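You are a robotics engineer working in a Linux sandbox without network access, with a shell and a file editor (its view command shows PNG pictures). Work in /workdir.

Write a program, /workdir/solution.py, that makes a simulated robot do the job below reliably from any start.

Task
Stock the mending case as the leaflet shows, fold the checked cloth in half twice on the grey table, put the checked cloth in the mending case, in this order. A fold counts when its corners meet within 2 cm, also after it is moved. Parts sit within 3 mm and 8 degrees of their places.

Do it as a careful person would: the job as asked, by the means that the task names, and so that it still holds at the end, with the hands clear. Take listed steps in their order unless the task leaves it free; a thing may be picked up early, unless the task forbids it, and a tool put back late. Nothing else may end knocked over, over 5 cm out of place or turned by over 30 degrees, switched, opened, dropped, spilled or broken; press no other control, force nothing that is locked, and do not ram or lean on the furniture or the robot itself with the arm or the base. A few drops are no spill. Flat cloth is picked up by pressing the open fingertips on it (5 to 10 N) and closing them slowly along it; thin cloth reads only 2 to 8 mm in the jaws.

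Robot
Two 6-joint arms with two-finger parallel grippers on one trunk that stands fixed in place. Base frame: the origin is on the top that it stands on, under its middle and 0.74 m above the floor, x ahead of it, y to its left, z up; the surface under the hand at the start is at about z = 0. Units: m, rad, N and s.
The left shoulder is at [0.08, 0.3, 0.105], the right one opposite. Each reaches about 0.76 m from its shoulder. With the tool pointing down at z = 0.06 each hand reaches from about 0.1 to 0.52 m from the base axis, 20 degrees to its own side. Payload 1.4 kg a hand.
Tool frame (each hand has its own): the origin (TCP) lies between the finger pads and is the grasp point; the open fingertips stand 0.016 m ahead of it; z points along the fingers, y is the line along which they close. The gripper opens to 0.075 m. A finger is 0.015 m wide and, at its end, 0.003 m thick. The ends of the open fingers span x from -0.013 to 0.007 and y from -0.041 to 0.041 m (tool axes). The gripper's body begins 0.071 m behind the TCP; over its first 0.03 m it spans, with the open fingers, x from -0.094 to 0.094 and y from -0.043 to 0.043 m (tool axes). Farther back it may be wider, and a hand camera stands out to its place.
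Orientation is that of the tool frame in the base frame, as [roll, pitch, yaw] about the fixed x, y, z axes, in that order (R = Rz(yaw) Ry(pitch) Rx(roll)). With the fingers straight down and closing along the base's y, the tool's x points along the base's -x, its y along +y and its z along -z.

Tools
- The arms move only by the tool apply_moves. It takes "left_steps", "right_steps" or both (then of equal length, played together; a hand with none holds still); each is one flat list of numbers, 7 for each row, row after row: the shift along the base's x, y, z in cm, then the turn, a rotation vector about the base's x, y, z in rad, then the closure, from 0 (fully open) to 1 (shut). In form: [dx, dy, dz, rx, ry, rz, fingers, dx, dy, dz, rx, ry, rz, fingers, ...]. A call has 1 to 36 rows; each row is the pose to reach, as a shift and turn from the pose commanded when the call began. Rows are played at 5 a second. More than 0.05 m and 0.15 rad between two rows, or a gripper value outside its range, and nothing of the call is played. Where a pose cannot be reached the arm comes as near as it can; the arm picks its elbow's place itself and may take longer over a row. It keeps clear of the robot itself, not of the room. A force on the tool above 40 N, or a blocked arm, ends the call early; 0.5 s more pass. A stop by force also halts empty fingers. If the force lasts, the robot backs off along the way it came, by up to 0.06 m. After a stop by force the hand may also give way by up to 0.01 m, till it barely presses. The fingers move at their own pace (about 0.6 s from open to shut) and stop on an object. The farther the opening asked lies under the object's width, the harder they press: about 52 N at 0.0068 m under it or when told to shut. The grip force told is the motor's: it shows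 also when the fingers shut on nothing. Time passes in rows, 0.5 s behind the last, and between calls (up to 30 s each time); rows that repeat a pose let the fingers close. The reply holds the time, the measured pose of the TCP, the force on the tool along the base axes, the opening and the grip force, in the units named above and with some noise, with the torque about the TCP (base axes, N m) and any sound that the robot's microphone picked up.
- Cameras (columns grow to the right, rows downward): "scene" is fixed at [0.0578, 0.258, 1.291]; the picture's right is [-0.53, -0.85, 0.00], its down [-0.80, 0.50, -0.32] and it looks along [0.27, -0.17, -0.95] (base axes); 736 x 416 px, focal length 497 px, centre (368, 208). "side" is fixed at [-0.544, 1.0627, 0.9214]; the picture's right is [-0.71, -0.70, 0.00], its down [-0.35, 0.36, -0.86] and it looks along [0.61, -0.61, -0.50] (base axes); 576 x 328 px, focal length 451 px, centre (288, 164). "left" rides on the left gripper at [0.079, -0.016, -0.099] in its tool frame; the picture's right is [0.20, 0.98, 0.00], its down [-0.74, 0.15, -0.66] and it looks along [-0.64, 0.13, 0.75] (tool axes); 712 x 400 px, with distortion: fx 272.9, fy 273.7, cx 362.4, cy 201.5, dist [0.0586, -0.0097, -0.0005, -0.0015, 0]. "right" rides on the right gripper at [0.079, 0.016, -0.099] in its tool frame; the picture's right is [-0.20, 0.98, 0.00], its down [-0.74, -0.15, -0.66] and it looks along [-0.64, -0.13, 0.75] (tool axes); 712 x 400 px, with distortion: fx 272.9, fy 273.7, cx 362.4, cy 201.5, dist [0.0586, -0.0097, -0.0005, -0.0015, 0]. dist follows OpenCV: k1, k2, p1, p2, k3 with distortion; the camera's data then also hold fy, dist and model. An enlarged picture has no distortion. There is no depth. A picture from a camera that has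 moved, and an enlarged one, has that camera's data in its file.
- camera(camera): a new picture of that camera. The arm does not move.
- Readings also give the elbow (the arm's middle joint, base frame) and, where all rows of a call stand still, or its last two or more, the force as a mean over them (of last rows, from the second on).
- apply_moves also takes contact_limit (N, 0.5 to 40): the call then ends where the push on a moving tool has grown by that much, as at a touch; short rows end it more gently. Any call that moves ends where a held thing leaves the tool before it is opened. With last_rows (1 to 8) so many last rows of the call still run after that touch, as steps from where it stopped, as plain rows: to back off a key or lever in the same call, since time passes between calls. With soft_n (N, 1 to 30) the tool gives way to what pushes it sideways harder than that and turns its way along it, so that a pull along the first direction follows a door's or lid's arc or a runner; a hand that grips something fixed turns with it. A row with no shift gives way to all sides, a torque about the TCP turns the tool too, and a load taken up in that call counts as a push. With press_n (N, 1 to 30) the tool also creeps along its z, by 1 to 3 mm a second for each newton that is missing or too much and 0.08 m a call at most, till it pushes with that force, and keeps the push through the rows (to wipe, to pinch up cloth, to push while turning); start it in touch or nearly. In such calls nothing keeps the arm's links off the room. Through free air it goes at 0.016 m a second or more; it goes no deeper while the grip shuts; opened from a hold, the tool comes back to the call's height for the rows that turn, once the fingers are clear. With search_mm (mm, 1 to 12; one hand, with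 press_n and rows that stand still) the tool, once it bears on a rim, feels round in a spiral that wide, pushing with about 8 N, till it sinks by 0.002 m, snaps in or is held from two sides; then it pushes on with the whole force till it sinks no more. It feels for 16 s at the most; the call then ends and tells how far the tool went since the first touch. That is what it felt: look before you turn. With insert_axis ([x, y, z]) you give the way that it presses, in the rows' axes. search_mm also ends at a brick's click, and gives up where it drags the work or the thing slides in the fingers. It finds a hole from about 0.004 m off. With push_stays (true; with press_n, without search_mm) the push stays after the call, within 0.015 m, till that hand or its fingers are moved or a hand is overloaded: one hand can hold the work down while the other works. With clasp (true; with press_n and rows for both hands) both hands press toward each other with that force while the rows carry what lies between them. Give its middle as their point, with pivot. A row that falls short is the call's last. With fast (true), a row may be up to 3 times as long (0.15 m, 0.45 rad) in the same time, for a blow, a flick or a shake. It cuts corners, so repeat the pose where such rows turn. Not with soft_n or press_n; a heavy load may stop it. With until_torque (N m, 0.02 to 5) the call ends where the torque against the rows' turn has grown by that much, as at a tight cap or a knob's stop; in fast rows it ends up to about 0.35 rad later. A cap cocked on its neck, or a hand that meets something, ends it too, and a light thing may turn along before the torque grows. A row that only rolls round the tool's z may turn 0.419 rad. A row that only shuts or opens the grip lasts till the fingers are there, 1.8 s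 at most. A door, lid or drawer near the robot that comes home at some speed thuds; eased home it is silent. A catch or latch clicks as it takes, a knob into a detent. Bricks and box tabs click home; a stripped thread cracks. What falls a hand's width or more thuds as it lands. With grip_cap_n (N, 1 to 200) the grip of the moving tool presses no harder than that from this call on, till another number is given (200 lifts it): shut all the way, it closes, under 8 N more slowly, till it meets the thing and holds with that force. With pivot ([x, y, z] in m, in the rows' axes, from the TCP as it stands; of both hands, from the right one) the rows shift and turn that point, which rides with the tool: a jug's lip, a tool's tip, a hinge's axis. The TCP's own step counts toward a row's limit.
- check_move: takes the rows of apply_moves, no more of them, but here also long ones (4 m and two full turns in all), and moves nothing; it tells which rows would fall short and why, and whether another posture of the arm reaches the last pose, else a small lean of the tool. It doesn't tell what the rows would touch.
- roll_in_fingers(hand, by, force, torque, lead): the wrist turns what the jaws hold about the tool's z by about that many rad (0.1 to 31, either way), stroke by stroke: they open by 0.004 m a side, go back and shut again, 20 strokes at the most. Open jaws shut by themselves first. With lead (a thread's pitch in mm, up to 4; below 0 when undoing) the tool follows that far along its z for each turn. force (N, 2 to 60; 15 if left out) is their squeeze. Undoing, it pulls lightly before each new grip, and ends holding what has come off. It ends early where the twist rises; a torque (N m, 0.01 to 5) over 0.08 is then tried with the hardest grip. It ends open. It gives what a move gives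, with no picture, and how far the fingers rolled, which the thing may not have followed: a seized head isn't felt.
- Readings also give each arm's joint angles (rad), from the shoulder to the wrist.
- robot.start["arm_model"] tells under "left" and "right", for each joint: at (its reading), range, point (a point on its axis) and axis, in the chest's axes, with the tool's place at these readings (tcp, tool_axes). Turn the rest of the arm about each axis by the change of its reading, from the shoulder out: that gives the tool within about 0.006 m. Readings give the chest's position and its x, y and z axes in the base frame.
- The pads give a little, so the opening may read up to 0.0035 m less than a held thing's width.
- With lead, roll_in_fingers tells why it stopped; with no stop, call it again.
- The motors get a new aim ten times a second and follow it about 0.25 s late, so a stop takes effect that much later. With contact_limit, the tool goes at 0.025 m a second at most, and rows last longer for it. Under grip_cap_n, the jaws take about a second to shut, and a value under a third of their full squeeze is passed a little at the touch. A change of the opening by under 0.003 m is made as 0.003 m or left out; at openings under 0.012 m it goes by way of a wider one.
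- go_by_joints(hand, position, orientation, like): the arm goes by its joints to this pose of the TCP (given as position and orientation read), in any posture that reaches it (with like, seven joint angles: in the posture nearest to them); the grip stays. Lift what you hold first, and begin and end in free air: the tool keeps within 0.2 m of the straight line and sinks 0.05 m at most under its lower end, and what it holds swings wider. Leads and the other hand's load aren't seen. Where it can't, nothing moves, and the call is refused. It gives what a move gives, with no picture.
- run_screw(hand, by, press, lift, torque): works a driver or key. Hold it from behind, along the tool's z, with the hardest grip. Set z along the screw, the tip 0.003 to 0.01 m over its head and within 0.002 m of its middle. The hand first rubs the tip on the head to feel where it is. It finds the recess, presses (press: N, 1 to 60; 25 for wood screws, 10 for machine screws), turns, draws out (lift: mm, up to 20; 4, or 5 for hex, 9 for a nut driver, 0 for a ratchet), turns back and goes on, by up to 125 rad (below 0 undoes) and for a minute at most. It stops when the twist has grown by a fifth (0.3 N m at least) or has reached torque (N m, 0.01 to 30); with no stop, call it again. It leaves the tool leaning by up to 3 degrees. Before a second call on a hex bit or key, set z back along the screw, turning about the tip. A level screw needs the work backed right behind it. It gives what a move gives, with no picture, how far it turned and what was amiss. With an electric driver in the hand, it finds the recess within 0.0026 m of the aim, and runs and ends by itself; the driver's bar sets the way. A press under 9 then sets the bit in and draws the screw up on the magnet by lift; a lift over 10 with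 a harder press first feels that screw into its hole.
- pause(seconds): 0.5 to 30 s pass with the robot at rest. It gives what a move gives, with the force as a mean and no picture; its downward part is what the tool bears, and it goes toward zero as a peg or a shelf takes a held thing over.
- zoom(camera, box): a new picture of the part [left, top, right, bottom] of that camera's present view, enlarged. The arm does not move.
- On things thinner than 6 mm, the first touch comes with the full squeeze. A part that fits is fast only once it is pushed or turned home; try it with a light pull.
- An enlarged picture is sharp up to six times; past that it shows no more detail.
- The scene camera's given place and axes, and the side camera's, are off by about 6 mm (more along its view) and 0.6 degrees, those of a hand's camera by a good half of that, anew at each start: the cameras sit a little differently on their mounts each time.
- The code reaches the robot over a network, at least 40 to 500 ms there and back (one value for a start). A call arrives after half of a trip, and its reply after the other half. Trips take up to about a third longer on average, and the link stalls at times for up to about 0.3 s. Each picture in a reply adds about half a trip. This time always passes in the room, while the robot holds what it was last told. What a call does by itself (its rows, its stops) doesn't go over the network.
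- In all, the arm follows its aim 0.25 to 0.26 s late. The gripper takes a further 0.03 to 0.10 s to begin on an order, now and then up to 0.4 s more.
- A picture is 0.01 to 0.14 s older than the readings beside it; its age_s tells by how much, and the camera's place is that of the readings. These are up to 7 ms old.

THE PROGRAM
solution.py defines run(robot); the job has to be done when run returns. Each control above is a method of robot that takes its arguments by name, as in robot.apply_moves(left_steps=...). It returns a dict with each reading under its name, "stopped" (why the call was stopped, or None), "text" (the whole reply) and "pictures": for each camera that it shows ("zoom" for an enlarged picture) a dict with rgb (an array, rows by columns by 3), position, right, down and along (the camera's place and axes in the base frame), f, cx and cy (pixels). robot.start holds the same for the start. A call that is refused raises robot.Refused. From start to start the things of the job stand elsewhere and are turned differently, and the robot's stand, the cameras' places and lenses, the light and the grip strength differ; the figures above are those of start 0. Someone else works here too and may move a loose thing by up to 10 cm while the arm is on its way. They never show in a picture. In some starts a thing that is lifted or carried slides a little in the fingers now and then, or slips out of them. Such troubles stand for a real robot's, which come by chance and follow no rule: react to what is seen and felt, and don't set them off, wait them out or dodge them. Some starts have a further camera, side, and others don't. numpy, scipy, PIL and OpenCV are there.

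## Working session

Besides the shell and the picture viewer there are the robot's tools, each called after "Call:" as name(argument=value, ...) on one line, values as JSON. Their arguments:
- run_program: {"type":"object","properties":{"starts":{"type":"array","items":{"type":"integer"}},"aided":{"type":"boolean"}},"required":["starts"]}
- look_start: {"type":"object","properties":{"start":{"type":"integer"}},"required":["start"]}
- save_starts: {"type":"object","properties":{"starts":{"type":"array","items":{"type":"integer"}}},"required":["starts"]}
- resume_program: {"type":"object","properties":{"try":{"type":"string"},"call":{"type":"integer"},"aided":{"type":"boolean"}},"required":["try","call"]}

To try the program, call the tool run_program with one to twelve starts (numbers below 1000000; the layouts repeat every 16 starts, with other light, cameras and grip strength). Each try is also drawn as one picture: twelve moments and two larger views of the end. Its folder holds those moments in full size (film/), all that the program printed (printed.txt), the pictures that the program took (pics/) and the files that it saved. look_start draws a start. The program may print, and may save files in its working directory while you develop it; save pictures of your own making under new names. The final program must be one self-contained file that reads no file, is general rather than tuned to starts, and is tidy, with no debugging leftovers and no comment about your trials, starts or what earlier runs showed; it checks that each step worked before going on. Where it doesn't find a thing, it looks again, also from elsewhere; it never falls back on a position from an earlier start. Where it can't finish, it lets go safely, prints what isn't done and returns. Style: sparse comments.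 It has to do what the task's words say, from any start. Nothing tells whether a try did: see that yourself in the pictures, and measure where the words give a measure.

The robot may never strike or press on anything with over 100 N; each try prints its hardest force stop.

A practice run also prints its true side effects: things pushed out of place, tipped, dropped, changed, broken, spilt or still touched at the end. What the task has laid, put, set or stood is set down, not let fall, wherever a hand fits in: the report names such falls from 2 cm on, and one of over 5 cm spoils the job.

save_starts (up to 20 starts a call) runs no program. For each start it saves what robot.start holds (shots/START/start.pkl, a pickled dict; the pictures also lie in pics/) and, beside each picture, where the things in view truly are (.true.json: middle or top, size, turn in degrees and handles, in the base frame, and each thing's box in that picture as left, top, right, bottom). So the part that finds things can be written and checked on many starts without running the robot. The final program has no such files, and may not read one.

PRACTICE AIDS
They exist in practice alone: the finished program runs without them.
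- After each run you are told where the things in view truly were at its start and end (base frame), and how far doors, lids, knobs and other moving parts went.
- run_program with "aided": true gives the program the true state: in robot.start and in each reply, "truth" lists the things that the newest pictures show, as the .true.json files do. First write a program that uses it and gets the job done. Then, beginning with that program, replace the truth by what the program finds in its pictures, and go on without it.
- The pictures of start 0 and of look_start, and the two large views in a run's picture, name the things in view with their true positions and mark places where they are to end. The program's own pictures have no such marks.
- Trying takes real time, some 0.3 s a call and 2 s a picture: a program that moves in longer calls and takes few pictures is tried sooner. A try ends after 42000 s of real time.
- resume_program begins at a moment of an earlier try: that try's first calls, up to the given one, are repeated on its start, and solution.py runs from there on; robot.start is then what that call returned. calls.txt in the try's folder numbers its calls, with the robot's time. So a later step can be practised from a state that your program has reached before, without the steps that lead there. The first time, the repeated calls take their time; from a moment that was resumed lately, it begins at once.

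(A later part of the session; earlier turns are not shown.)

```bash
cd /workdir && ls && wc -l src/*.py x/*.py && cat build.py bx.py
```

```text
build.py
bx.py
cg
cl.py
devlib.py
dims.py
ed.py
lg
lp.py
mont.py
old
pics
rigs
runs
shots
sm.py
solution.py
src
start0
sv.py
t1.py
t10.py
t11.py
t12.py
t13.py
t14.py
t15.py
t16.py
t17.py
t18.py
t19.py
t2.py
t20.py
t21.py
t22.py
t23.py
t24.py
t25.py
t26.py
t27.py
t28.py
t29.py
t3.py
t30.py
t31.py
t32.py
t4.py
t5.py
t6.py
t7.py
t8.py
t9.py
tt.py
v
wv.py
x
   199 src/1_geometry.py
   295 src/2_vision.py
   130 src/3_room.py
   195 src/4_parts.py
   443 src/5_robot.py
   327 src/6_stock.py
   257 src/7_cloth.py
    59 src/dev_hooks.py
    13 x/_ids.py
    38 x/c1.py
    32 x/c2.py
    14 x/c3.py
     6 x/c4.py
     9 x/c5.py
     6 x/c6.py
    10 x/c7.py
     6 x/c8.py
    17 x/cal.py
   116 x/clib.py
    39 x/drape.py
    62 x/flip.py
    20 x/fric.py
    11 x/osc.py
    13 x/peek.py
     7 x/stock.py
  2324 total
"""build.py final | build.py [main.py [state.pkl]]"""
import glob,sys,re,base64,zlib
src=''.join(open(f).read() for f in sorted(glob.glob('/workdir/src/[0-9]*.py')))
if sys.argv[1:]==['final']:
    src=''.join(l for l in src.splitlines(True) if not l.rstrip().endswith('#D'))
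else:
    src+=open('/workdir/src/dev_hooks.py').read()
    for f in sys.argv[1:]:
        if f.endswith('.pkl'): src+=f"\nimport base64,zlib\nSTATE=zlib.decompress(base64.b64decode({base64.b64encode(zlib.compress(open(f,'rb').read()))!r}))\n"
        else: src+='\n'+open(f).read()
compile(src,'solution.py','exec')
open('/workdir/solution.py','w').write(src); print(src.count('\n'),'lines')
"""bx.py main.py... : build with start ids and saved calibrations"""
import sys,glob,pickle,subprocess,base64,zlib
ids={}
for f in glob.glob('shots/*/start.pkl'):
    p=pickle.load(open(f,'rb'))['pictures']['scene']; ids[round(p['f']+1000*p['position'][0]+777*p['position'][2],2)]=int(f.split('/')[1])
rigs={int(f.split('/')[1][:-4]):base64.b64encode(zlib.compress(open(f,'rb').read())) for f in glob.glob('rigs/*.pkl')}
open('x/_ids.py','w').write(f'''import base64,zlib
IDS={ids!r}
RIGS={rigs!r}
def start_id(robot):
    p=robot.start['pictures']['scene']; return IDS.get(round(p['f']+1000*p['position'][0]+777*p['position'][2],2))
def ready(robot):
    n=start_id(robot)
    if n in RIGS:
        rig=load_state(zlib.decompress(base64.b64decode(RIGS[n]))); rig.robot=robot; rig.reading=robot.start
        for a in rig.arms: a.take_reading(); a.aim=a.read_pose; a.opening=OPEN; a.retake_aim()
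    else:
        rig=Rig(robot); learn_room(rig); save_state(rig,rig,'rig')
    return n,rig
''')
subprocess.run(['python3','build.py','x/_ids.py']+sys.argv[1:])
```

```bash
cd /workdir && cat x/flip.py x/c8.py x/peek.py
```

```text
P=dict(inset=.025,k1=.033,k2=.02,off2=0.,tilt1=.3,tilt2=.85,spread=.003,low=1.,smooth=True,shift=.007)
def mine(rig,p): return apply(rig.room.case,np.array(p)-[.211,-.292,0])
def tc(rig): rig.look(); return flat(mine(rig,corners()))
def release(rig,hands,onward,layers):
    T={a:a.goal for a in hands}; T={a:shifted(t,-tip(t)[2]*Z) for a,t in T.items()}
    rig.play({a:([a.pressing(t,F) for F in (0,2,3)],None) for a,t in T.items()})
    ops=np.linspace(0,.04,7)[1:]
    rig.play({a:([a.pressing(shifted(t,o/2*np.sign(t[:3,1]@onward)*t[:3,1]),3) for o in ops],ops) for a,t in T.items()})
    E={a:shifted(t,.02*np.sign(t[:3,1]@onward)*t[:3,1]) for a,t in T.items()}
    rig.carry({a:[shifted(t,.006*Z),shifted(t,.012*Z-.008*onward),shifted(t,.045*Z-.015*onward)] for a,t in E.items()},.006)
    [a.look() for a in hands]; dev_cloth('open')
    return T
def smooth(rig,tools,onward):
    S={a:swung(shifted(t,-.012*onward),-.04*np.cross(Z,onward)) for a,t in tools.items()}
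    rig.play({a:(a.leaning(line(a.goal,shifted(t,.03*Z),1,1,6)),0) for a,t in S.items()})
    rig.carry({a:[shifted(t,.006*Z)] for a,t in S.items()},.008)
    ops=np.r_[0,0,0,np.linspace(0,.05,9)[1:]]
    rig.play({a:([a.pressing(x,F) for x,F in zip(a.leaning([shifted(t,o/2*onward) for o in ops]),np.r_[0,2,[4]*9])],ops) for a,t in S.items()})
    rig.carry({a:[shifted(t,.025*onward+h*Z) for h in (.005,.05)] for a,t in S.items()},.008)
    [a.look() for a in tools]; dev_cloth('smooth')
def flip(f,layers,edge,length,width,offsets,pairs):
    rig=f.rig; cost,hands,far=f.plan_fold(edge,length,offsets,lambda c:30*abs(apply(c,.085*X)[0]-.32)*(layers==1))
    C=tc(rig); tools={a:s for a,(s,_) in hands.items()}; f.pinch(tools,edge,width,layers)
    side={a:(tip(tools[a])-C[pairs[a][0]])@edge[:3,1] for a in hands}; tilt=P[f'tilt{layers}']
    def at(C,back,h,share): return {a:at_tip(C[a]-back*far[:3,0]+(side[a]+np.sign(offsets[a])*P['spread']*(layers==1))*far[:3,1]+h*Z+P['shift']*(layers==1)*Y,rot(share*tilt*far[:3,1])@nudged(s,np.r_[0*Z,share*rotvec(e@inverse(s))])[:3,:3]) for a,(s,e) in hands.items()}
    def go(*st): rig.carry({a:[s[a] for s in st] for a in hands})
    G={a:C[pairs[a][1]]+place(far)-apply(edge,length*X) for a in hands}; lo=P['low'] if layers==2 else 1
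    go(at(G,.65*length,.5*length*lo,.1),at(G,.45*length,.39*length*lo,.4),at(G,.1,.08*lo,.8))
    C=tc(rig); G={a:C[pairs[a][1]] for a in hands}; k=P[f'k{layers}']
    go(at(G,k+.02,.035,1),at(G,k,.006+.003*layers,1)); [a.look() for a in hands]; dev_cloth('down')
    T=release(rig,hands,far[:3,0],layers)
    if P['smooth']: smooth(rig,{a:swung(t,-tilt*far[:3,1]) for a,t in T.items()},far[:3,0])
    if layers==2:
        a=list(hands)[0]; p=flat(tip(T[a]))-.012*far[:3,0]; stroke(a,p,unit(G[a]-p)); a.look(); dev_cloth('stroke')
    f.sheet=Sheet(far@pose(-length/4*X),[length/2,width]); f.survey()
def near(C,p): return norm(C-p).argmin()
def fold1(f):
    rig=f.rig; edge,L,W=max(f.sheet.edges(),key=lambda e:P.get('dir',1)*e[0][0,0]); s=np.sign(edge[1,1]); C=tc(rig)
    off={rig.left:s*(W/2-P['inset']),rig.right:-s*(W/2-P['inset'])}
    f.pairs={a:(near(C,apply(edge,y*Y)),near(C,apply(edge,[L,y,0]))) for a,y in off.items()}
    flip(f,1,edge,L,W,off,f.pairs)
def fold2(f):
    rig=f.rig; edge,L,W=max(f.sheet.edges(),key=lambda e:e[0][1,0]); C=tc(rig); i,j=f.pairs[rig.right][1],f.pairs[rig.left][1]
    flip(f,2,edge,L,W,{rig.left:P['off2']*np.sign(apply(inverse(edge),C[i])[1])},{rig.left:(i,j)})

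def stroke(arm,p,d,reach=.075):
    T=at_tip(p,hand_down(heading(d)+np.array([1,-1])*PI/2)); T=T[arm.reaches(T,.05)&arm.reaches(shifted(T,reach/2*d),.05)]
    T=T[np.argsort(arm.effort(T)+9*(arm.clearance(shifted(T,reach/2*d+.02*Z),reach)<.005))]; t=swung(T[0],-.04*np.cross(Z,d))
    arm.set_opening(0.); arm.travel(shifted(t,.05*Z)); arm.glide(shifted(t,.008*Z),.008)
    ops=np.r_[0,0,0,np.linspace(0,reach,11)[1:]]
    arm.follow([arm.pressing(shifted(t,o/2*d),F) for o,F in zip(ops,np.r_[0,2,[4]*11])],ops); arm.glide(shifted(t,reach/2*d+.05*Z),.008)
def slide(f,arm,to,turn=0.):
    c=place(f.sheet.frame); y=heading(arm.outward((c+to)/2))
    for lean in (0,.2,.4,.6):
        a,b=at_tip(c,hand_down(y-turn/2,lean)),at_tip(to,hand_down(y+turn/2,lean))
        if arm.reaches(np.array([a,b]),.1).all(): break
    arm.set_opening(OPEN); arm.travel(shifted(a,.06*Z)); arm.glide(shifted(a,.01*Z),.01)
    arm.follow([arm.pressing(a,F) for F in (0,2)]+[arm.pressing(t,3) for t in [a]+line(a,b,.01,.07)+[b,b]]); arm.glide(shifted(b,.06*Z),.01)
    f.sheet.frame=b@inverse(a)@f.sheet.frame; f.survey()
def stow(f):
    rig=f.rig; h=heading(f.sheet.frame[:3,0]); slide(f,rig.left,flat(apply(rig.room.case,TRAY_MIDDLE+.26*Y)),-((h+PI/4)%(PI/2)-PI/4))
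    rig.left.stand_aside(grid(np.linspace(.1,.55,8),np.linspace(-.4,.2,12),[0])); save_state(f,rig,'slid'); f.stow(); f.survey()

def run(robot):
  try:
    n,rig=ready(robot); i=n//16; P.update(dir=(1,-1)[i%2],inset=(.02,.03)[i//2%2],low=(1,.6,.8)[i//4]); GATHER[2]=(.028,.032)[(i+i//4)%2]; f=Folder(rig)
    f.survey(); fold1(f); save_state(f,rig,'fold1'); fold2(f); save_state(f,rig,'fold2'); stow(f)
  except Exception: dev('CRASH',traceback.format_exc()[-200:].replace('\n',' '))
def corners():
    for c in D['truth']:
        if c['name']=='checked cloth': return np.array(c['own_corners'])
def peek(arm,target,yaw,lean=.3,dist=.06,h=.03,size=.05):
    d=rot(yaw*Z)@X
    for l in (lean,0,-.3):
        t=at_tip(flat(target)-dist*d+h*Z+.0*np.cross(Z,d),hand_down(yaw,l))
        if arm.reaches(t,.03): break
    arm.set_opening(OPEN); arm.travel(shifted(t,.05*Z)); arm.glide(t)
    arm.look(target+grid([-size,size],[-size,size],[0])); dev_cloth('peek'); arm.glide(shifted(t,.05*Z))
def say(rig,tag): rig.look(); dev_cloth(tag)
def dab(arm,t,F=9,rows=3):
    arm.follow([arm.pressing(t,F*s) for s in (0,.3,.6)+(1,)*rows]+[t,shifted(t,.006*Z),shifted(t,.02*Z),shifted(t,.03*Z)])
```

```bash
cd /workdir && cat src/1_geometry.py src/5_robot.py
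```

```text
"""Stock the mending case, fold the checked cloth twice and lay it in the case."""
from contextlib import suppress
from functools import cached_property
from itertools import product

import cv2
import numpy as np
from scipy.optimize import least_squares, linear_sum_assignment
from scipy.spatial.transform import Rotation, Slerp

PI = np.pi
X, Y, Z = np.eye(3)


class Trouble(Exception):
    """A step did not work."""


class Stopped(Trouble):
    """The robot broke off a move."""


# ---------------------------------------------------------------- geometry

def norm(v):
    return np.linalg.norm(v, axis=-1)


def unit(v):
    return v / np.maximum(norm(v), 1e-9)[..., None]


def rot(vector):
    return Rotation.from_rotvec(vector).as_matrix()


def rotvec(matrix):
    return Rotation.from_matrix(matrix[..., :3, :3]).as_rotvec()


def pose(position, matrix=np.eye(3)):
    position = np.asarray(position, float)
    frame = np.zeros(np.broadcast_shapes(position.shape[:-1], matrix.shape[:-2]) + (4, 4))
    frame[..., :3, :3], frame[..., :3, 3], frame[..., 3, 3] = matrix[..., :3, :3], position, 1
    return frame


def place(frame):
    return frame[..., :3, 3]


def apply(frame, points):
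    points = np.asarray(points, float)
    if frame.ndim == 2:
        return points @ frame[:3, :3].T + place(frame)
    return points @ frame[:, :3, :3].swapaxes(1, 2) + place(frame)[:, None]


def inverse(frame):
    return np.linalg.inv(frame)


def shifted(frame, by):
    return pose(by) @ frame


def backed(tools, distance):
    return tools @ pose(-distance * Z)


def nudged(frame, change):
    return pose(place(frame) + change[:3], rot(change[3:6]) @ frame[:3, :3])


def flat(v):
    return v * [1, 1, 0]


def heading(v):
    return np.arctan2(v[..., 1], v[..., 0])


def grid(*axes):
    return np.stack(np.meshgrid(*axes, indexing='ij'), -1).reshape(-1, len(axes)).astype(float)


def span(reach, step):
    return np.arange(-round(reach / step), round(reach / step) + 1) * step


def line(start, end, step=.02, turn=.1, rows=1):
    """Poses on the straight way from start (left out) to end."""
    change = np.r_[place(end) - place(start), rotvec(end @ inverse(start))]
    rows = int(np.ceil(max(norm(change[:3]) / step, norm(change[3:]) / turn, rows)))
    return [nudged(start, change * (i + 1) / rows) for i in range(rows)]


# -------------------------------------------------------------- kinematics

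ROOTS = {'left': pose([.06, .3, .105]), 'right': pose([.06, -.3, .105])}
DOWN = np.diag([-1., 1., -1.])
WRIST = np.array([-.044, 0, -.1663])
CAMERA = pose([.078, .017, -.0997], rot([-.5154, -.632, 1.6906]))
TIP = .016
OPEN = .075
LOWER = np.array([-2.583, -1.536, -1.536, -3.107, -1.536, -2.059])
UPPER = np.array([2.583, 2.059, 1.483, -.035, 1.536, 2.059])


def hand_down(yaw, lean=0.):
    """Fingers down, camera looking along yaw; a positive lean points them ahead."""
    return rot(np.multiply.outer(yaw, Z)) @ rot(-np.multiply.outer(lean, Y)) @ DOWN


def tip(tools):
    return place(tools) + TIP * tools[..., :3, 2]


def at_tip(points, matrices):
    return backed(pose(points, matrices), TIP)


def swung(tool, turns):
    """The tool turned about its fingertips."""
    return at_tip(tip(tool), rot(turns) @ tool[:3, :3])


def links(root, joints):
    """Frames of upper arm, forearm, wrist and tool for rows of joint angles."""
    def turn(i, axis):
        return rot(np.multiply.outer(joints[..., i], axis))
    upper = root @ pose(0 * Z, turn(0, Z)) @ pose([.02, 0, 0], turn(1, Y))
    fore = upper @ pose([0, 0, .264], turn(2, Y))
    wrist = fore @ pose([.245, 0, .06], turn(3, Y))
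    tool = wrist @ pose([0, 0, -.074], turn(4, -X) @ turn(5, -Z) @ DOWN) @ pose(-WRIST)
    return upper, fore, wrist, tool


def forward(root, joints):
    return links(root, joints)[3]


def backward(root, tool):
    """Joint angles for tool poses; NaN where the arm is too short."""
    tool = inverse(root) @ tool
    wrist = place(tool) + tool[..., :3, :3] @ WRIST
    swing = heading(wrist)
    rest = rot(-np.multiply.outer(swing, Z)) @ tool[..., :3, :3] @ DOWN
    pitch = np.arctan2(rest[..., 0, 2], rest[..., 2, 2])
    bend = np.arcsin(np.clip(rest[..., 1, 2], -1, 1))
    roll = -np.arctan2(rest[..., 1, 0], rest[..., 1, 1])
    out = norm(flat(wrist)) - .02 + .074 * np.sin(pitch)
    up = wrist[..., 2] + .074 * np.cos(pitch)
    fore = np.hypot(.245, .06)
    cosine = (out ** 2 + up ** 2 - .264 ** 2 - fore ** 2) / (2 * .264 * fore)
    fold = np.where(abs(cosine) < 1, np.arccos(np.clip(cosine, -1, 1)), np.nan)
    shoulder = np.arctan2(out, up) - np.arctan2(fore * np.sin(fold), .264 + fore * np.cos(fold))
    elbow = fold - np.arctan2(.245, .06)
    return np.stack([swing, shoulder, elbow, pitch - shoulder - elbow, bend, roll], -1)


def sag(joints):
    """How far the joints give under the arm's weight, unseen by the motors."""
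    upper, fore, hand = np.cumsum(joints[..., 1:4], -1).T
    wrist = -1.42 * np.sin(hand)
    elbow = wrist + 1.28 * np.sin(fore) + 4.38 * np.cos(fore)
    return np.array([elbow + 7.44 * np.sin(upper), elbow, wrist]).T * [.0008, .0008, .009] @ np.eye(6)[1:4]


def in_range(joints, margin=.015):
    bent = joints[..., 2] > -1.15 + 2 * margin
    return ((joints > LOWER + margin) & (joints < UPPER - margin)).all(-1) & bent


def finger_thickness(z):
    return np.interp(z, [-.055, -.014, TIP], [.028, .007, .003])


FINGER = np.array([[.007, -.066], [.007, TIP], [-.005, TIP], [-.049, -.027], [-.097, -.049],
                   [-.097, -.066]])


def finger_balls(gap):
    """Balls (x, y, z, radius) along the rims of both fingers, in the tool frame."""
    rim = np.vstack([np.linspace(a, b, int(norm(b - a) / .007) + 1, endpoint=False)
                     for a, b in zip(FINGER[:-1], FINGER[1:])])
    inset = np.c_[np.clip(rim[:, 0], -.094, .0055), np.minimum(rim[:, 1], TIP - .0015)]
    return np.array([[x, side * (gap / 2 + y), z, .0015] for x, z in inset for side in (1, -1)
                     for y in (.0015, finger_thickness(z) - .0015)])


HAND_BALLS = np.vstack([
    grid(np.linspace(-.083, -.005, 4), np.linspace(-.038, .038, 4), [-.079], [.015]),
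    grid([-.044], [0], [-.11, -.14, -.166], [.036]),
    grid(np.linspace(0, .065, 6), [.013], [-.112], [.008]),
    [[.091, .019, -.111, .019]]])
LINK_BALLS = (grid([0], [0], np.linspace(0, .264, 9), [.042]),
              np.linspace([0, 0, .03, .05], [.245, 0, .06, .04], 7),
              np.array([[.045, 0, -.074, .042], [.07, 0, -.074, .032], [.035, 0, -.03, .035]]))


# --------------------------------------------------------------- the robot

PLAY = np.array([.003, .0015, .0015, .005, .005, .005])
STIFFNESS = np.array([80, 80, 80, 10, 10, 10])
QUIVER = np.array([.004, .012, -.011, .011, .005, 0])
BULK = np.array([[-.005, 0, -.012, .045], [-.04, 0, -.065, .065], [-.044, 0, -.13, .04],
                 [.03, 0, -.11, .025], [.088, 0, -.11, .035]])


def picture_frame(picture):
    axes = np.array([picture['right'], picture['down'], picture['along']]).T
    return pose(picture['position'], Rotation.from_matrix(axes).as_matrix())


def screened(points, eye, centres, radii):
    """Which points lie behind any of the balls."""
    along = unit(points - eye) @ (centres - eye).T
    aside = norm(centres - eye) ** 2 - along ** 2
    return ((aside < radii ** 2) & (along > 0) & (along < norm(points - eye)[:, None])).any(1)


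class Camera:
    def __init__(self, rig, name):
        self.rig, self.name = rig, name
        picture = rig.call('camera', camera=name)['pictures'][name]
        self.frame, self.size = picture_frame(picture), np.array(picture['rgb'].shape[1::-1])
        self.focal, self.centre = picture['f'], np.array([picture['cx'], picture['cy']])
        self.cast = tint(grey_of(picture['rgb'])) - TABLE_TINT

    def pixels(self, local):
        return self.centre + self.focal * local[..., :2] / np.maximum(local[..., 2:], .005)

    def take(self, frame, screens, points=None):
        """A view of the points, or of all that the camera sees, and the frame given with it."""
        middle = half = self.size / 2
        if points is not None:
            pixels = np.clip(self.pixels(apply(inverse(frame), points)), 0, self.size)
            half = half * max((np.ptp(pixels, axis=0) / self.size).max(), 1 / 6)
            middle = np.clip((pixels.min(0) + pixels.max(0)) / 2, half, self.size - half)
        box = np.r_[middle - half, middle + half].round().astype(int).tolist()
        picture = self.rig.call('zoom', camera=self.name, box=box)['pictures']['zoom']
        view = View(picture['rgb'], picture['f'], (picture['cx'], picture['cy']), frame, self.cast, screens)
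        return view, picture_frame(picture)


class Arm:
    """One arm. Poses are true ones; only aim, the commanded pose, is in the motors' terms."""

    def __init__(self, rig, side):
        self.rig, self.room, self.side, self.root = rig, rig.room, side, ROOTS[side]
        self.camera = Camera(rig, side)
        self.take_reading()
        self.aim = self.read_pose
        self.mount = self.given_mount = inverse(self.aim) @ self.camera.frame
        self.offsets = np.zeros(6)
        self.opening = OPEN
        self.held = None
        self.mirror = np.array([1, 1 if side == 'right' else -1, 1, 1])

    def read(self, key):
        return np.array(self.rig.reading[f'{self.side}_{key}'], float)

    def take_reading(self):
        self.read_pose = pose(self.read('position'), Rotation.from_euler('xyz', self.read('orientation')).as_matrix())

    def read_joints(self):
        return backward(ROOTS[self.side], self.read_pose)

    def true_joints(self, read_pose):
        joints = backward(ROOTS[self.side], read_pose) + self.offsets
        return joints + sag(joints)

    @property
    def joints(self):
        return self.true_joints(self.read_pose)

    @property
    def tool(self):
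        return forward(self.root, self.joints)

    @property
    def goal(self):
        return forward(self.root, self.true_joints(self.aim))

    @property
    def gap(self):
        return float(self.read('finger_gap'))

    @property
    def other(self):
        return self.rig.left if self is self.rig.right else self.rig.right

    def outward(self, point):
        return unit(flat(point - place(self.root)))

    def reaches(self, tools, margin=.015):
        return in_range(backward(self.root, tools) - self.offsets, margin)

    def aim_for(self, tools):
        joints = backward(self.root, np.array(tools))
        return forward(ROOTS[self.side], joints - sag(joints - sag(joints)) - self.offsets)

    def look(self, points=None):
        fingers = [[[x, side * (self.gap / 2 + y), z] for x, z in FINGER for y in (0, finger_thickness(z))]
                   for side in (1, -1)]
        body = grid([-.098, 0], [-.06, .06], [-.064, -.09])
        screens = [apply(inverse(self.mount), corners) for corners in (*fingers, body)]
        view, given = self.camera.take(self.tool @ self.mount, screens, points)
        self.read_pose = given @ inverse(self.given_mount)
        view.frame = self.tool @ self.mount
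        keep(view, self.camera)  #D
        return view

    def bulk(self, joints):
        """Centres and radii of a few large balls that hold the whole arm."""
        sets = (*LINK_BALLS, BULK)
        centres = [apply(frame, balls[:, :3]) for frame, balls in zip(links(self.root, joints), sets)]
        return np.concatenate(centres, -2), np.vstack(sets)[:, 3]

    def apart(self, joints, other_joints):
        (mine, radii), (theirs, _) = self.bulk(joints), self.other.bulk(other_joints)
        return (norm(mine[..., None, :] - theirs[..., None, :, :]) - radii - radii[:, None]).min((-1, -2))

    def clearance(self, tools, gap=None, held=None, without=None, alone=False):
        """The least room round the arm at each tool pose; -1 where it is out of reach."""
        joints = backward(self.root, np.array(tools))
        reached = in_range(joints - self.offsets)
        room = np.full(len(joints), -1.)
        if not reached.any():
            return room
        frames = links(self.root, joints[reached])
        hand = np.vstack([finger_balls(max(self.gap, self.opening) if gap is None else gap),
                          HAND_BALLS * self.mirror])
        if held is not None:
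            hand = np.vstack([hand, held.balls()])
        sets = (*LINK_BALLS, hand)
        points = np.concatenate([apply(frame, balls[:, :3]) for frame, balls in zip(frames, sets)], 1)
        around = np.minimum(self.room.distance(points, without), points[..., 2] + .004) - np.vstack(sets)[:, 3]
        near = [around.min(1), self_clearance(self.side, joints[reached], hand)]
        if not alone:
            near.append(self.apart(joints[reached], self.other.joints))
        room[reached] = np.min(near, 0)
        return room

    def sweep(self, stops):
        """Closely spaced tool poses on a way through the stops along which the joints turn evenly."""
        way = [stops[:1]]
        for start, end in zip(stops, stops[1:]):
            first, last = backward(self.root, np.array([start, end]))
            count = int((abs(last - first) * [.4, .4, .4, .3, .2, .13]).sum() / .012) + 2
            tools = forward(self.root, np.linspace(first, last, count))
            tools[:, 2, 3] = np.maximum(tools[:, 2, 3], np.linspace(start[2, 3], end[2, 3], count))
            way.append(tools[1:])
        return np.concatenate(way)

    def raised(self, tool, height):
        """A reachable pose above the tool, leaning out or drawn in where it has to be."""
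        outward = self.outward(place(tool))
        choices = np.array([nudged(tool, np.r_[height * Z - pull * outward, lean * np.cross(outward, Z)])
                            for pull in (0, .02, .05, .1) for lean in (0, .15, .3, .5, .8)])
        return next(iter(choices[self.reaches(choices, .03)]), tool)

    def ways(self, start, end):
        yield [start, end]
        for height in (.05, .07, .09, .11, .13, .16, .2):
            yield [start, *(self.raised(tool, max(height - tool[2, 3], 0)) for tool in (start, end)), end]
        ends = backward(self.root, np.array([start, end]))
        for spread in np.linspace(.1, .7, 120):
            first, last = forward(self.root, ends + self.rig.random.normal(0, spread, (2, 6)) * [1, 1, 1, 1, .3, 1])
            yield [start, self.raised(first, .04), self.raised(last, .04), end]

    def travel(self, end, margin=.014):
        """Go to a pose through free air."""
        start = self.tool
        at_ends = np.maximum(self.clearance([start, end], held=self.held), [-.06, -.01]) - .002
        for stops in self.ways(start, end):
            if (self.clearance(stops[1:], held=self.held) < min(0, *at_ends)).any():
                continue
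            way = self.sweep(stops)
            gone = np.r_[0, np.cumsum(norm(np.diff(place(way), axis=0)))]
            needed = np.minimum(margin, np.minimum(at_ends[0] + .15 * gone, at_ends[1] + .15 * (gone[-1] - gone)))
            if (self.clearance(way, held=self.held) >= needed)[gone > .004].all() and self.allows(paced(way)):
                return self.follow(paced(way))
        raise Trouble(f'the {self.side} arm has no free way')

    def allows(self, tools, opening=None):
        """Whether the robot's own check passes these rows."""
        tools = np.array(tools)[np.unique(np.linspace(0, len(tools) - 1, 30).astype(int))]
        steps = self.steps(self.aim_for(tools), np.full(len(tools), self.opening if opening is None else opening))
        text = self.rig.call('check_move', **steps)['text']
        dev('check', text[:200], level=1 if 'fall short' in text else 3)  #D
        return 'fall short' not in text

    def steps(self, aims, openings):
        turns = rotvec(aims @ inverse(self.aim))
        for last, turn in zip(turns, turns[1:]):
            if norm(turn - last) > PI:
                turn -= 2 * PI * unit(turn)
        rows = np.c_[100 * (place(aims) - place(self.aim)), turns, np.clip(1 - openings / OPEN, 0, 1)]
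        return {f'{self.side}_steps': rows.ravel().tolist()}

    def follow(self, tools, openings=None, **options):
        return self.rig.play({self: (tools, openings)}, **options)

    def glide(self, end, step=.015, **options):
        return self.follow(line(self.goal, end, step) + [end], **options)

    def withdraw(self, distance=.055):
        """Draw the hand back along its fingers, or lift it where that is out of reach."""
        end = backed(self.goal, distance)
        self.glide(end if self.reaches(end, 0) else self.raised(self.goal, distance), .01)

    def quiver(self, tools, strengths):
        """Follow the poses with a small shake of all joints, which cancels their friction."""
        shake = np.outer(strengths * (-1) ** np.arange(len(tools)), QUIVER)
        self.follow([*forward(self.root, backward(self.root, np.array(tools)) + shake), tools[-1], tools[-1]])

    def settle(self, end, step=.015):
        way = line(self.goal, end, step)
        self.quiver(way + [end] * 8, np.r_[np.zeros(len(way)), np.linspace(1.9, .5, 8)])

    def pressing(self, tool, force):
        """The pose to command so that the soft joints press the fingertips down with this force."""
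        joints = backward(self.root, tool)
        levers = (tip(forward(self.root, joints + 1e-4 * np.eye(6))) - tip(tool))[:, 2] / 1e-4
        return forward(self.root, joints - force * levers / STIFFNESS)

    def leaning(self, tools):
        """The poses, smoothly leant outward about the fingertips where they are out of reach."""
        leans, rows = np.arange(0, 1.2, .03), np.arange(len(tools))
        axes = np.cross(self.outward(tip(np.array(tools))), Z)
        needed = np.array([leans[self.reaches(swung(tool, np.outer(leans, axis)), .04).argmax()]
                           for tool, axis in zip(tools, axes)])
        needed = (needed - .05 * abs(rows[:, None] - rows)).max(1)
        return [swung(tool, lean * axis) for tool, lean, axis in zip(tools, needed, axes)]

    def set_opening(self, opening, rows=2, **options):
        start = min(self.gap, OPEN) if self.opening < self.gap - .002 else self.opening
        openings = np.r_[np.linspace(start, opening, rows + 1)[1:], opening, opening]
        return self.follow([self.goal] * len(openings), openings, **options)

    def retake_aim(self):
        """Command the present pose anew: pressing and stops leave the commanded one uncertain."""
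        self.aim = self.read_pose
        with suppress(Trouble):
            self.rig.call('go_by_joints', hand=self.side, position=self.read('position').tolist(),
                          orientation=self.read('orientation').tolist(), like=self.read('joint angles').tolist())

    def viewpoints(self, target, distances, count=400, margin=.02):
        """Free tool poses from which the camera has the target in front of the fingers."""
        draw = self.rig.random.uniform
        yaw = heading(self.outward(target)) + draw(-1.9, 1.9, count) * draw(.2, 1, count)
        tilts = rot(draw(-.4, .4, (count, 3)) * [1, 1, 0])
        matrices = tilts @ hand_down(yaw, draw(-.35, .35, count))
        sight = place(self.mount) + np.outer(draw(*distances, count), self.mount[:3, :3] @ unit(Z - .33 * Y))
        tools = pose(target - (matrices @ sight[..., None])[..., 0], matrices)
        return tools[self.clearance(tools, held=self.held) > margin]

    def sees(self, tools, points):
        """Which points the camera has in view, beside the fingers, at each tool pose."""
        shares = self.camera.pixels(apply(inverse(tools @ self.mount), points)) / self.camera.size
        across, down = abs(shares[..., 0] - .5), shares[..., 1]
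        return (across < .45) & (down > .06) & (down < .38 + across)

    def effort(self, tools):
        return abs(backward(self.root, tools) - self.joints) @ [1, 1, .7, .5, .5, .3]

    def go_to_any(self, tools):
        for tool in tools[:8]:
            with suppress(Trouble):
                return self.travel(tool)
        raise Trouble(f'the {self.side} arm cannot get there')

    def stand_aside(self, points):
        """Leave the scene camera's sight of the points, and the room above them."""
        joints = np.array([[swing, *posture, 0, 0] for swing in span(1.8, .15) for posture in
                           ((-.5, .15, -.6), (-.9, .35, -.45), (-.3, -.3, -.7), (.1, .1, -.9))])
        tools = np.concatenate([[self.tool], forward(self.root, joints)])
        tools = tools[self.clearance(tools, held=self.held) > .03]
        eyes = place(self.rig.scene.frame), points.mean(0) + 9 * Z
        hidden = [sum(screened(points, eye, centres, radii + spare).mean() for eye, spare in zip(eyes, (.015, .08)))
                  for centres, radii in map(self.bulk, backward(self.root, tools))]
        tools = tools[np.argsort(np.array(hidden) + .002 * self.effort(tools))]
        if len(tools) and self.effort(tools[0]) > .01:
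            self.go_to_any(tools)

    def calibrate(self, sightings):
        """Fit joint offsets, camera mount and root to pairs of joint readings and camera frames."""
        readings, cameras = map(np.array, zip(*sightings))
        doubt = np.r_[[.04] * 6, [.004] * 3, [.006] * 3, .02, .02, .005, .012, .012, 1e-4]

        def model(unknown):
            return unknown[:6], nudged(self.given_mount, unknown[6:12]), nudged(ROOTS[self.side], unknown[12:])

        def misses(shares):
            offsets, mount, root = model(shares * doubt)
            miss = backward(root, cameras @ inverse(mount)) - readings - offsets - sag(readings + offsets)
            miss = np.nan_to_num(miss / PLAY, nan=50)
            return np.r_[(miss / (1 + (norm(miss)[:, None] / 6) ** 2) ** .4).ravel(), shares]
        fit = least_squares(misses, np.zeros(18))
        self.offsets, self.mount, self.root = model(fit.x * doubt)
        dev('calibrated', self.side, fit.x * doubt * 1000, 'rms', np.sqrt((fit.fun[:-18].reshape(-1, 6) ** 2).mean(0)) * PLAY * 1000, level=1 if len(sightings) > 8 else 2)  #D


def paced(way, step=.035, turn=.12):
    """Rows along closely spaced poses, slow at both ends."""
    strides = np.maximum(norm(np.diff(place(way), axis=0)) / step, norm(rotvec(way[1:] @ inverse(way[:-1]))) / turn)
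    gone = np.r_[0, np.cumsum(strides + 1e-9)]
    count = int(gone[-1]) + 4
    speeds = np.minimum(np.minimum(np.arange(count) + 1, count - np.arange(count)), 4)
    marks = np.interp(np.cumsum(speeds) / speeds.sum() * gone[-1], gone, np.arange(len(way)))
    places = np.array([np.interp(marks, np.arange(len(way)), axis) for axis in place(way).T]).T
    turns = Slerp(np.arange(len(way)), Rotation.from_matrix(way[:, :3, :3]))(marks)
    return [*pose(places, turns.as_matrix()), way[-1]]


class Rig:
    """The robot with its arms and cameras."""

    def __init__(self, robot):
        self.robot, self.reading, self.room = robot, robot.start, Room()
        self.random = np.random.default_rng(0)
        self.scene = Camera(self, 'scene')
        self.left, self.right = self.arms = Arm(self, 'left'), Arm(self, 'right')

    def call(self, control, **arguments):
        try:
            reply = getattr(self.robot, control)(**arguments)
        except self.robot.Refused as refusal:
            dev('REFUSED', control, str(refusal))  #D
            raise Trouble(f'the robot refused {control}: {refusal}') from None
        if 'right_position' in reply:
            self.reading = reply
            for arm in self.arms:
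                arm.take_reading()
        note_call(self, control, arguments, reply)  #D
        return reply

    def play(self, plans, **options):
        """Play poses and openings, given for each arm that moves. Returns whether a touch ended them."""
        rows = {}
        for arm, (tools, openings) in plans.items():
            if np.isnan(backward(arm.root, np.array(tools))).any():
                raise Trouble(f'the {arm.side} arm is too short')
            rows[arm] = arm.aim_for(tools), np.broadcast_to(arm.opening if openings is None else openings, len(tools))
        count = len(tools)
        for some in np.array_split(np.arange(count), -(-count // 24)):
            steps = {}
            for arm, (aims, openings) in rows.items():
                steps.update(arm.steps(aims[some], openings[some]))
            reply = self.call('apply_moves', **steps, **options)
            short = 'out of reach' in reply['text']
            for arm, (aims, openings) in rows.items():
                arm.aim, arm.opening = aims[some[-1]], openings[some[-1]]
                if reply['stopped'] or short and norm(place(arm.aim) - place(arm.read_pose)) > .015:
                    arm.aim = arm.read_pose
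                    if 'contact_limit' not in options:
                        raise Stopped(reply['stopped'] or f'the {arm.side} arm fell short')
            if reply['stopped']:
                return True
        return False

    def carry(self, ways, step=.012):
        """Move the hands in step through their lists of poses."""
        rows = {arm: [arm.goal] for arm in ways}
        for stops in zip(*ways.values()):
            count = max(len(line(rows[arm][-1], stop, step, .07)) for arm, stop in zip(ways, stops))
            for arm, stop in zip(ways, stops):
                rows[arm] += line(rows[arm][-1], stop, 1, PI, count)
        self.play({arm: (arm.leaning(tools[1:] + tools[-1:]), None) for arm, tools in rows.items()})

    def look(self, points=None):
        """A view from the scene camera with the arms masked out."""
        screens = [ring(centre, radius, 10)[0] for arm in self.arms for centres, radii in [arm.bulk(arm.joints)]
                   for centre, radius in zip(apply(inverse(self.scene.frame), centres), radii)]
        view, _ = self.scene.take(self.scene.frame, screens, points)
        keep(view, self.scene)  #D
        return view


def varied(arm, tools, seen):
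    """The tool poses, first those whose posture differs most from the postures seen."""
    joints = backward(arm.root, tools)
    novelty = np.min([norm((joints - old) * [1.5, 1.5, 1, 1, 1.5, .45]) for old in seen], 0)
    return tools[np.argsort(.12 * arm.effort(tools) - novelty)]


def calibrate_on_case(arm, centre):
    """Calibrate an arm on views of the case, taken from all over the area round centre."""
    case, draw = arm.room.case, arm.rig.random.uniform
    board = apply(case, grid([0, .06], [-.1, 0, .1], [BOARD]))
    sightings, postures = [], []
    arm.set_opening(.015)
    for _ in range(22):
        places = centre + draw([-.15, -.18, .125 if len(sightings) < 3 else .105], [.15, .18, .19], (2500, 3))
        yaws = heading(board.mean(0) + .1 * arm.outward(centre) - places) + draw(-2, 2, 2500)
        tools = pose(places, rot(draw(-.4, .4, (2500, 3)) * [1, 1, 0]) @ hand_down(yaws, draw(-.3, .7, 2500)))
        tools = tools[arm.sees(tools, board).all(1)]
        tools = tools[arm.clearance(tools) > .035]
        arm.go_to_any(varied(arm, tools, postures) if postures else tools[np.argsort(arm.effort(tools))])
        postures.append(arm.joints)
        view = arm.look(apply(case, rectangle(-.05, .3, .14, 0)) if len(sightings) > 2 else None)
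        camera = fit_case(view, spot_case(view, case) if len(sightings) < 5 else case, .008)
        if camera is not None:
            sightings.append((arm.read_joints(), case @ camera))
            arm.calibrate(sightings)
        if len(sightings) == 11:
            break
    if len(sightings) < 5:
        raise Trouble(f'the {arm.side} hand does not see the case well enough')


def learn_room(rig):
    """Find table, leaflet and case, and calibrate the scene camera and both arms on the case."""
    room = rig.room

    def find_furniture(view):
        (room.table, _), (leaflet, merit) = find_table(view), find_leaflet(view)
        room.leaflet = leaflet if merit > .35 else None
        dev('table', place(room.table), 'leaflet', place(leaflet), merit)  #D

    find_furniture(rig.look())
    for sideways in (-.25, 0, -.45, .25):
        area = grid(np.linspace(.18, .55, 8), sideways + span(.24, .04), [0])
        for arm in rig.arms:
            arm.stand_aside(area)
        overview = rig.look()
        room.case = find_case(overview)
        if room.case is not None:
            break
    else:
        raise Trouble('the mending case was not found')
    from_scene = fit_case(rig.look(apply(room.case, rectangle(-.05, .32, .14, 0))), room.case, .006)
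    if from_scene is not None:
        seen = rig.scene.frame @ inverse(from_scene)
        room.case = pose(place(room.case), rot(heading(seen[:3, 0]) * Z))
        overview.frame = rig.scene.frame = room.case @ from_scene
    find_furniture(overview)
    calibrate_on_case(rig.left, apply(room.case, [.06, .34, 0]))
    rig.left.stand_aside(grid(np.linspace(.1, .55, 8), np.linspace(-.4, .35, 12), [0]))
    calibrate_on_case(rig.right, apply(room.case, [.07, -.05, 0]))
```

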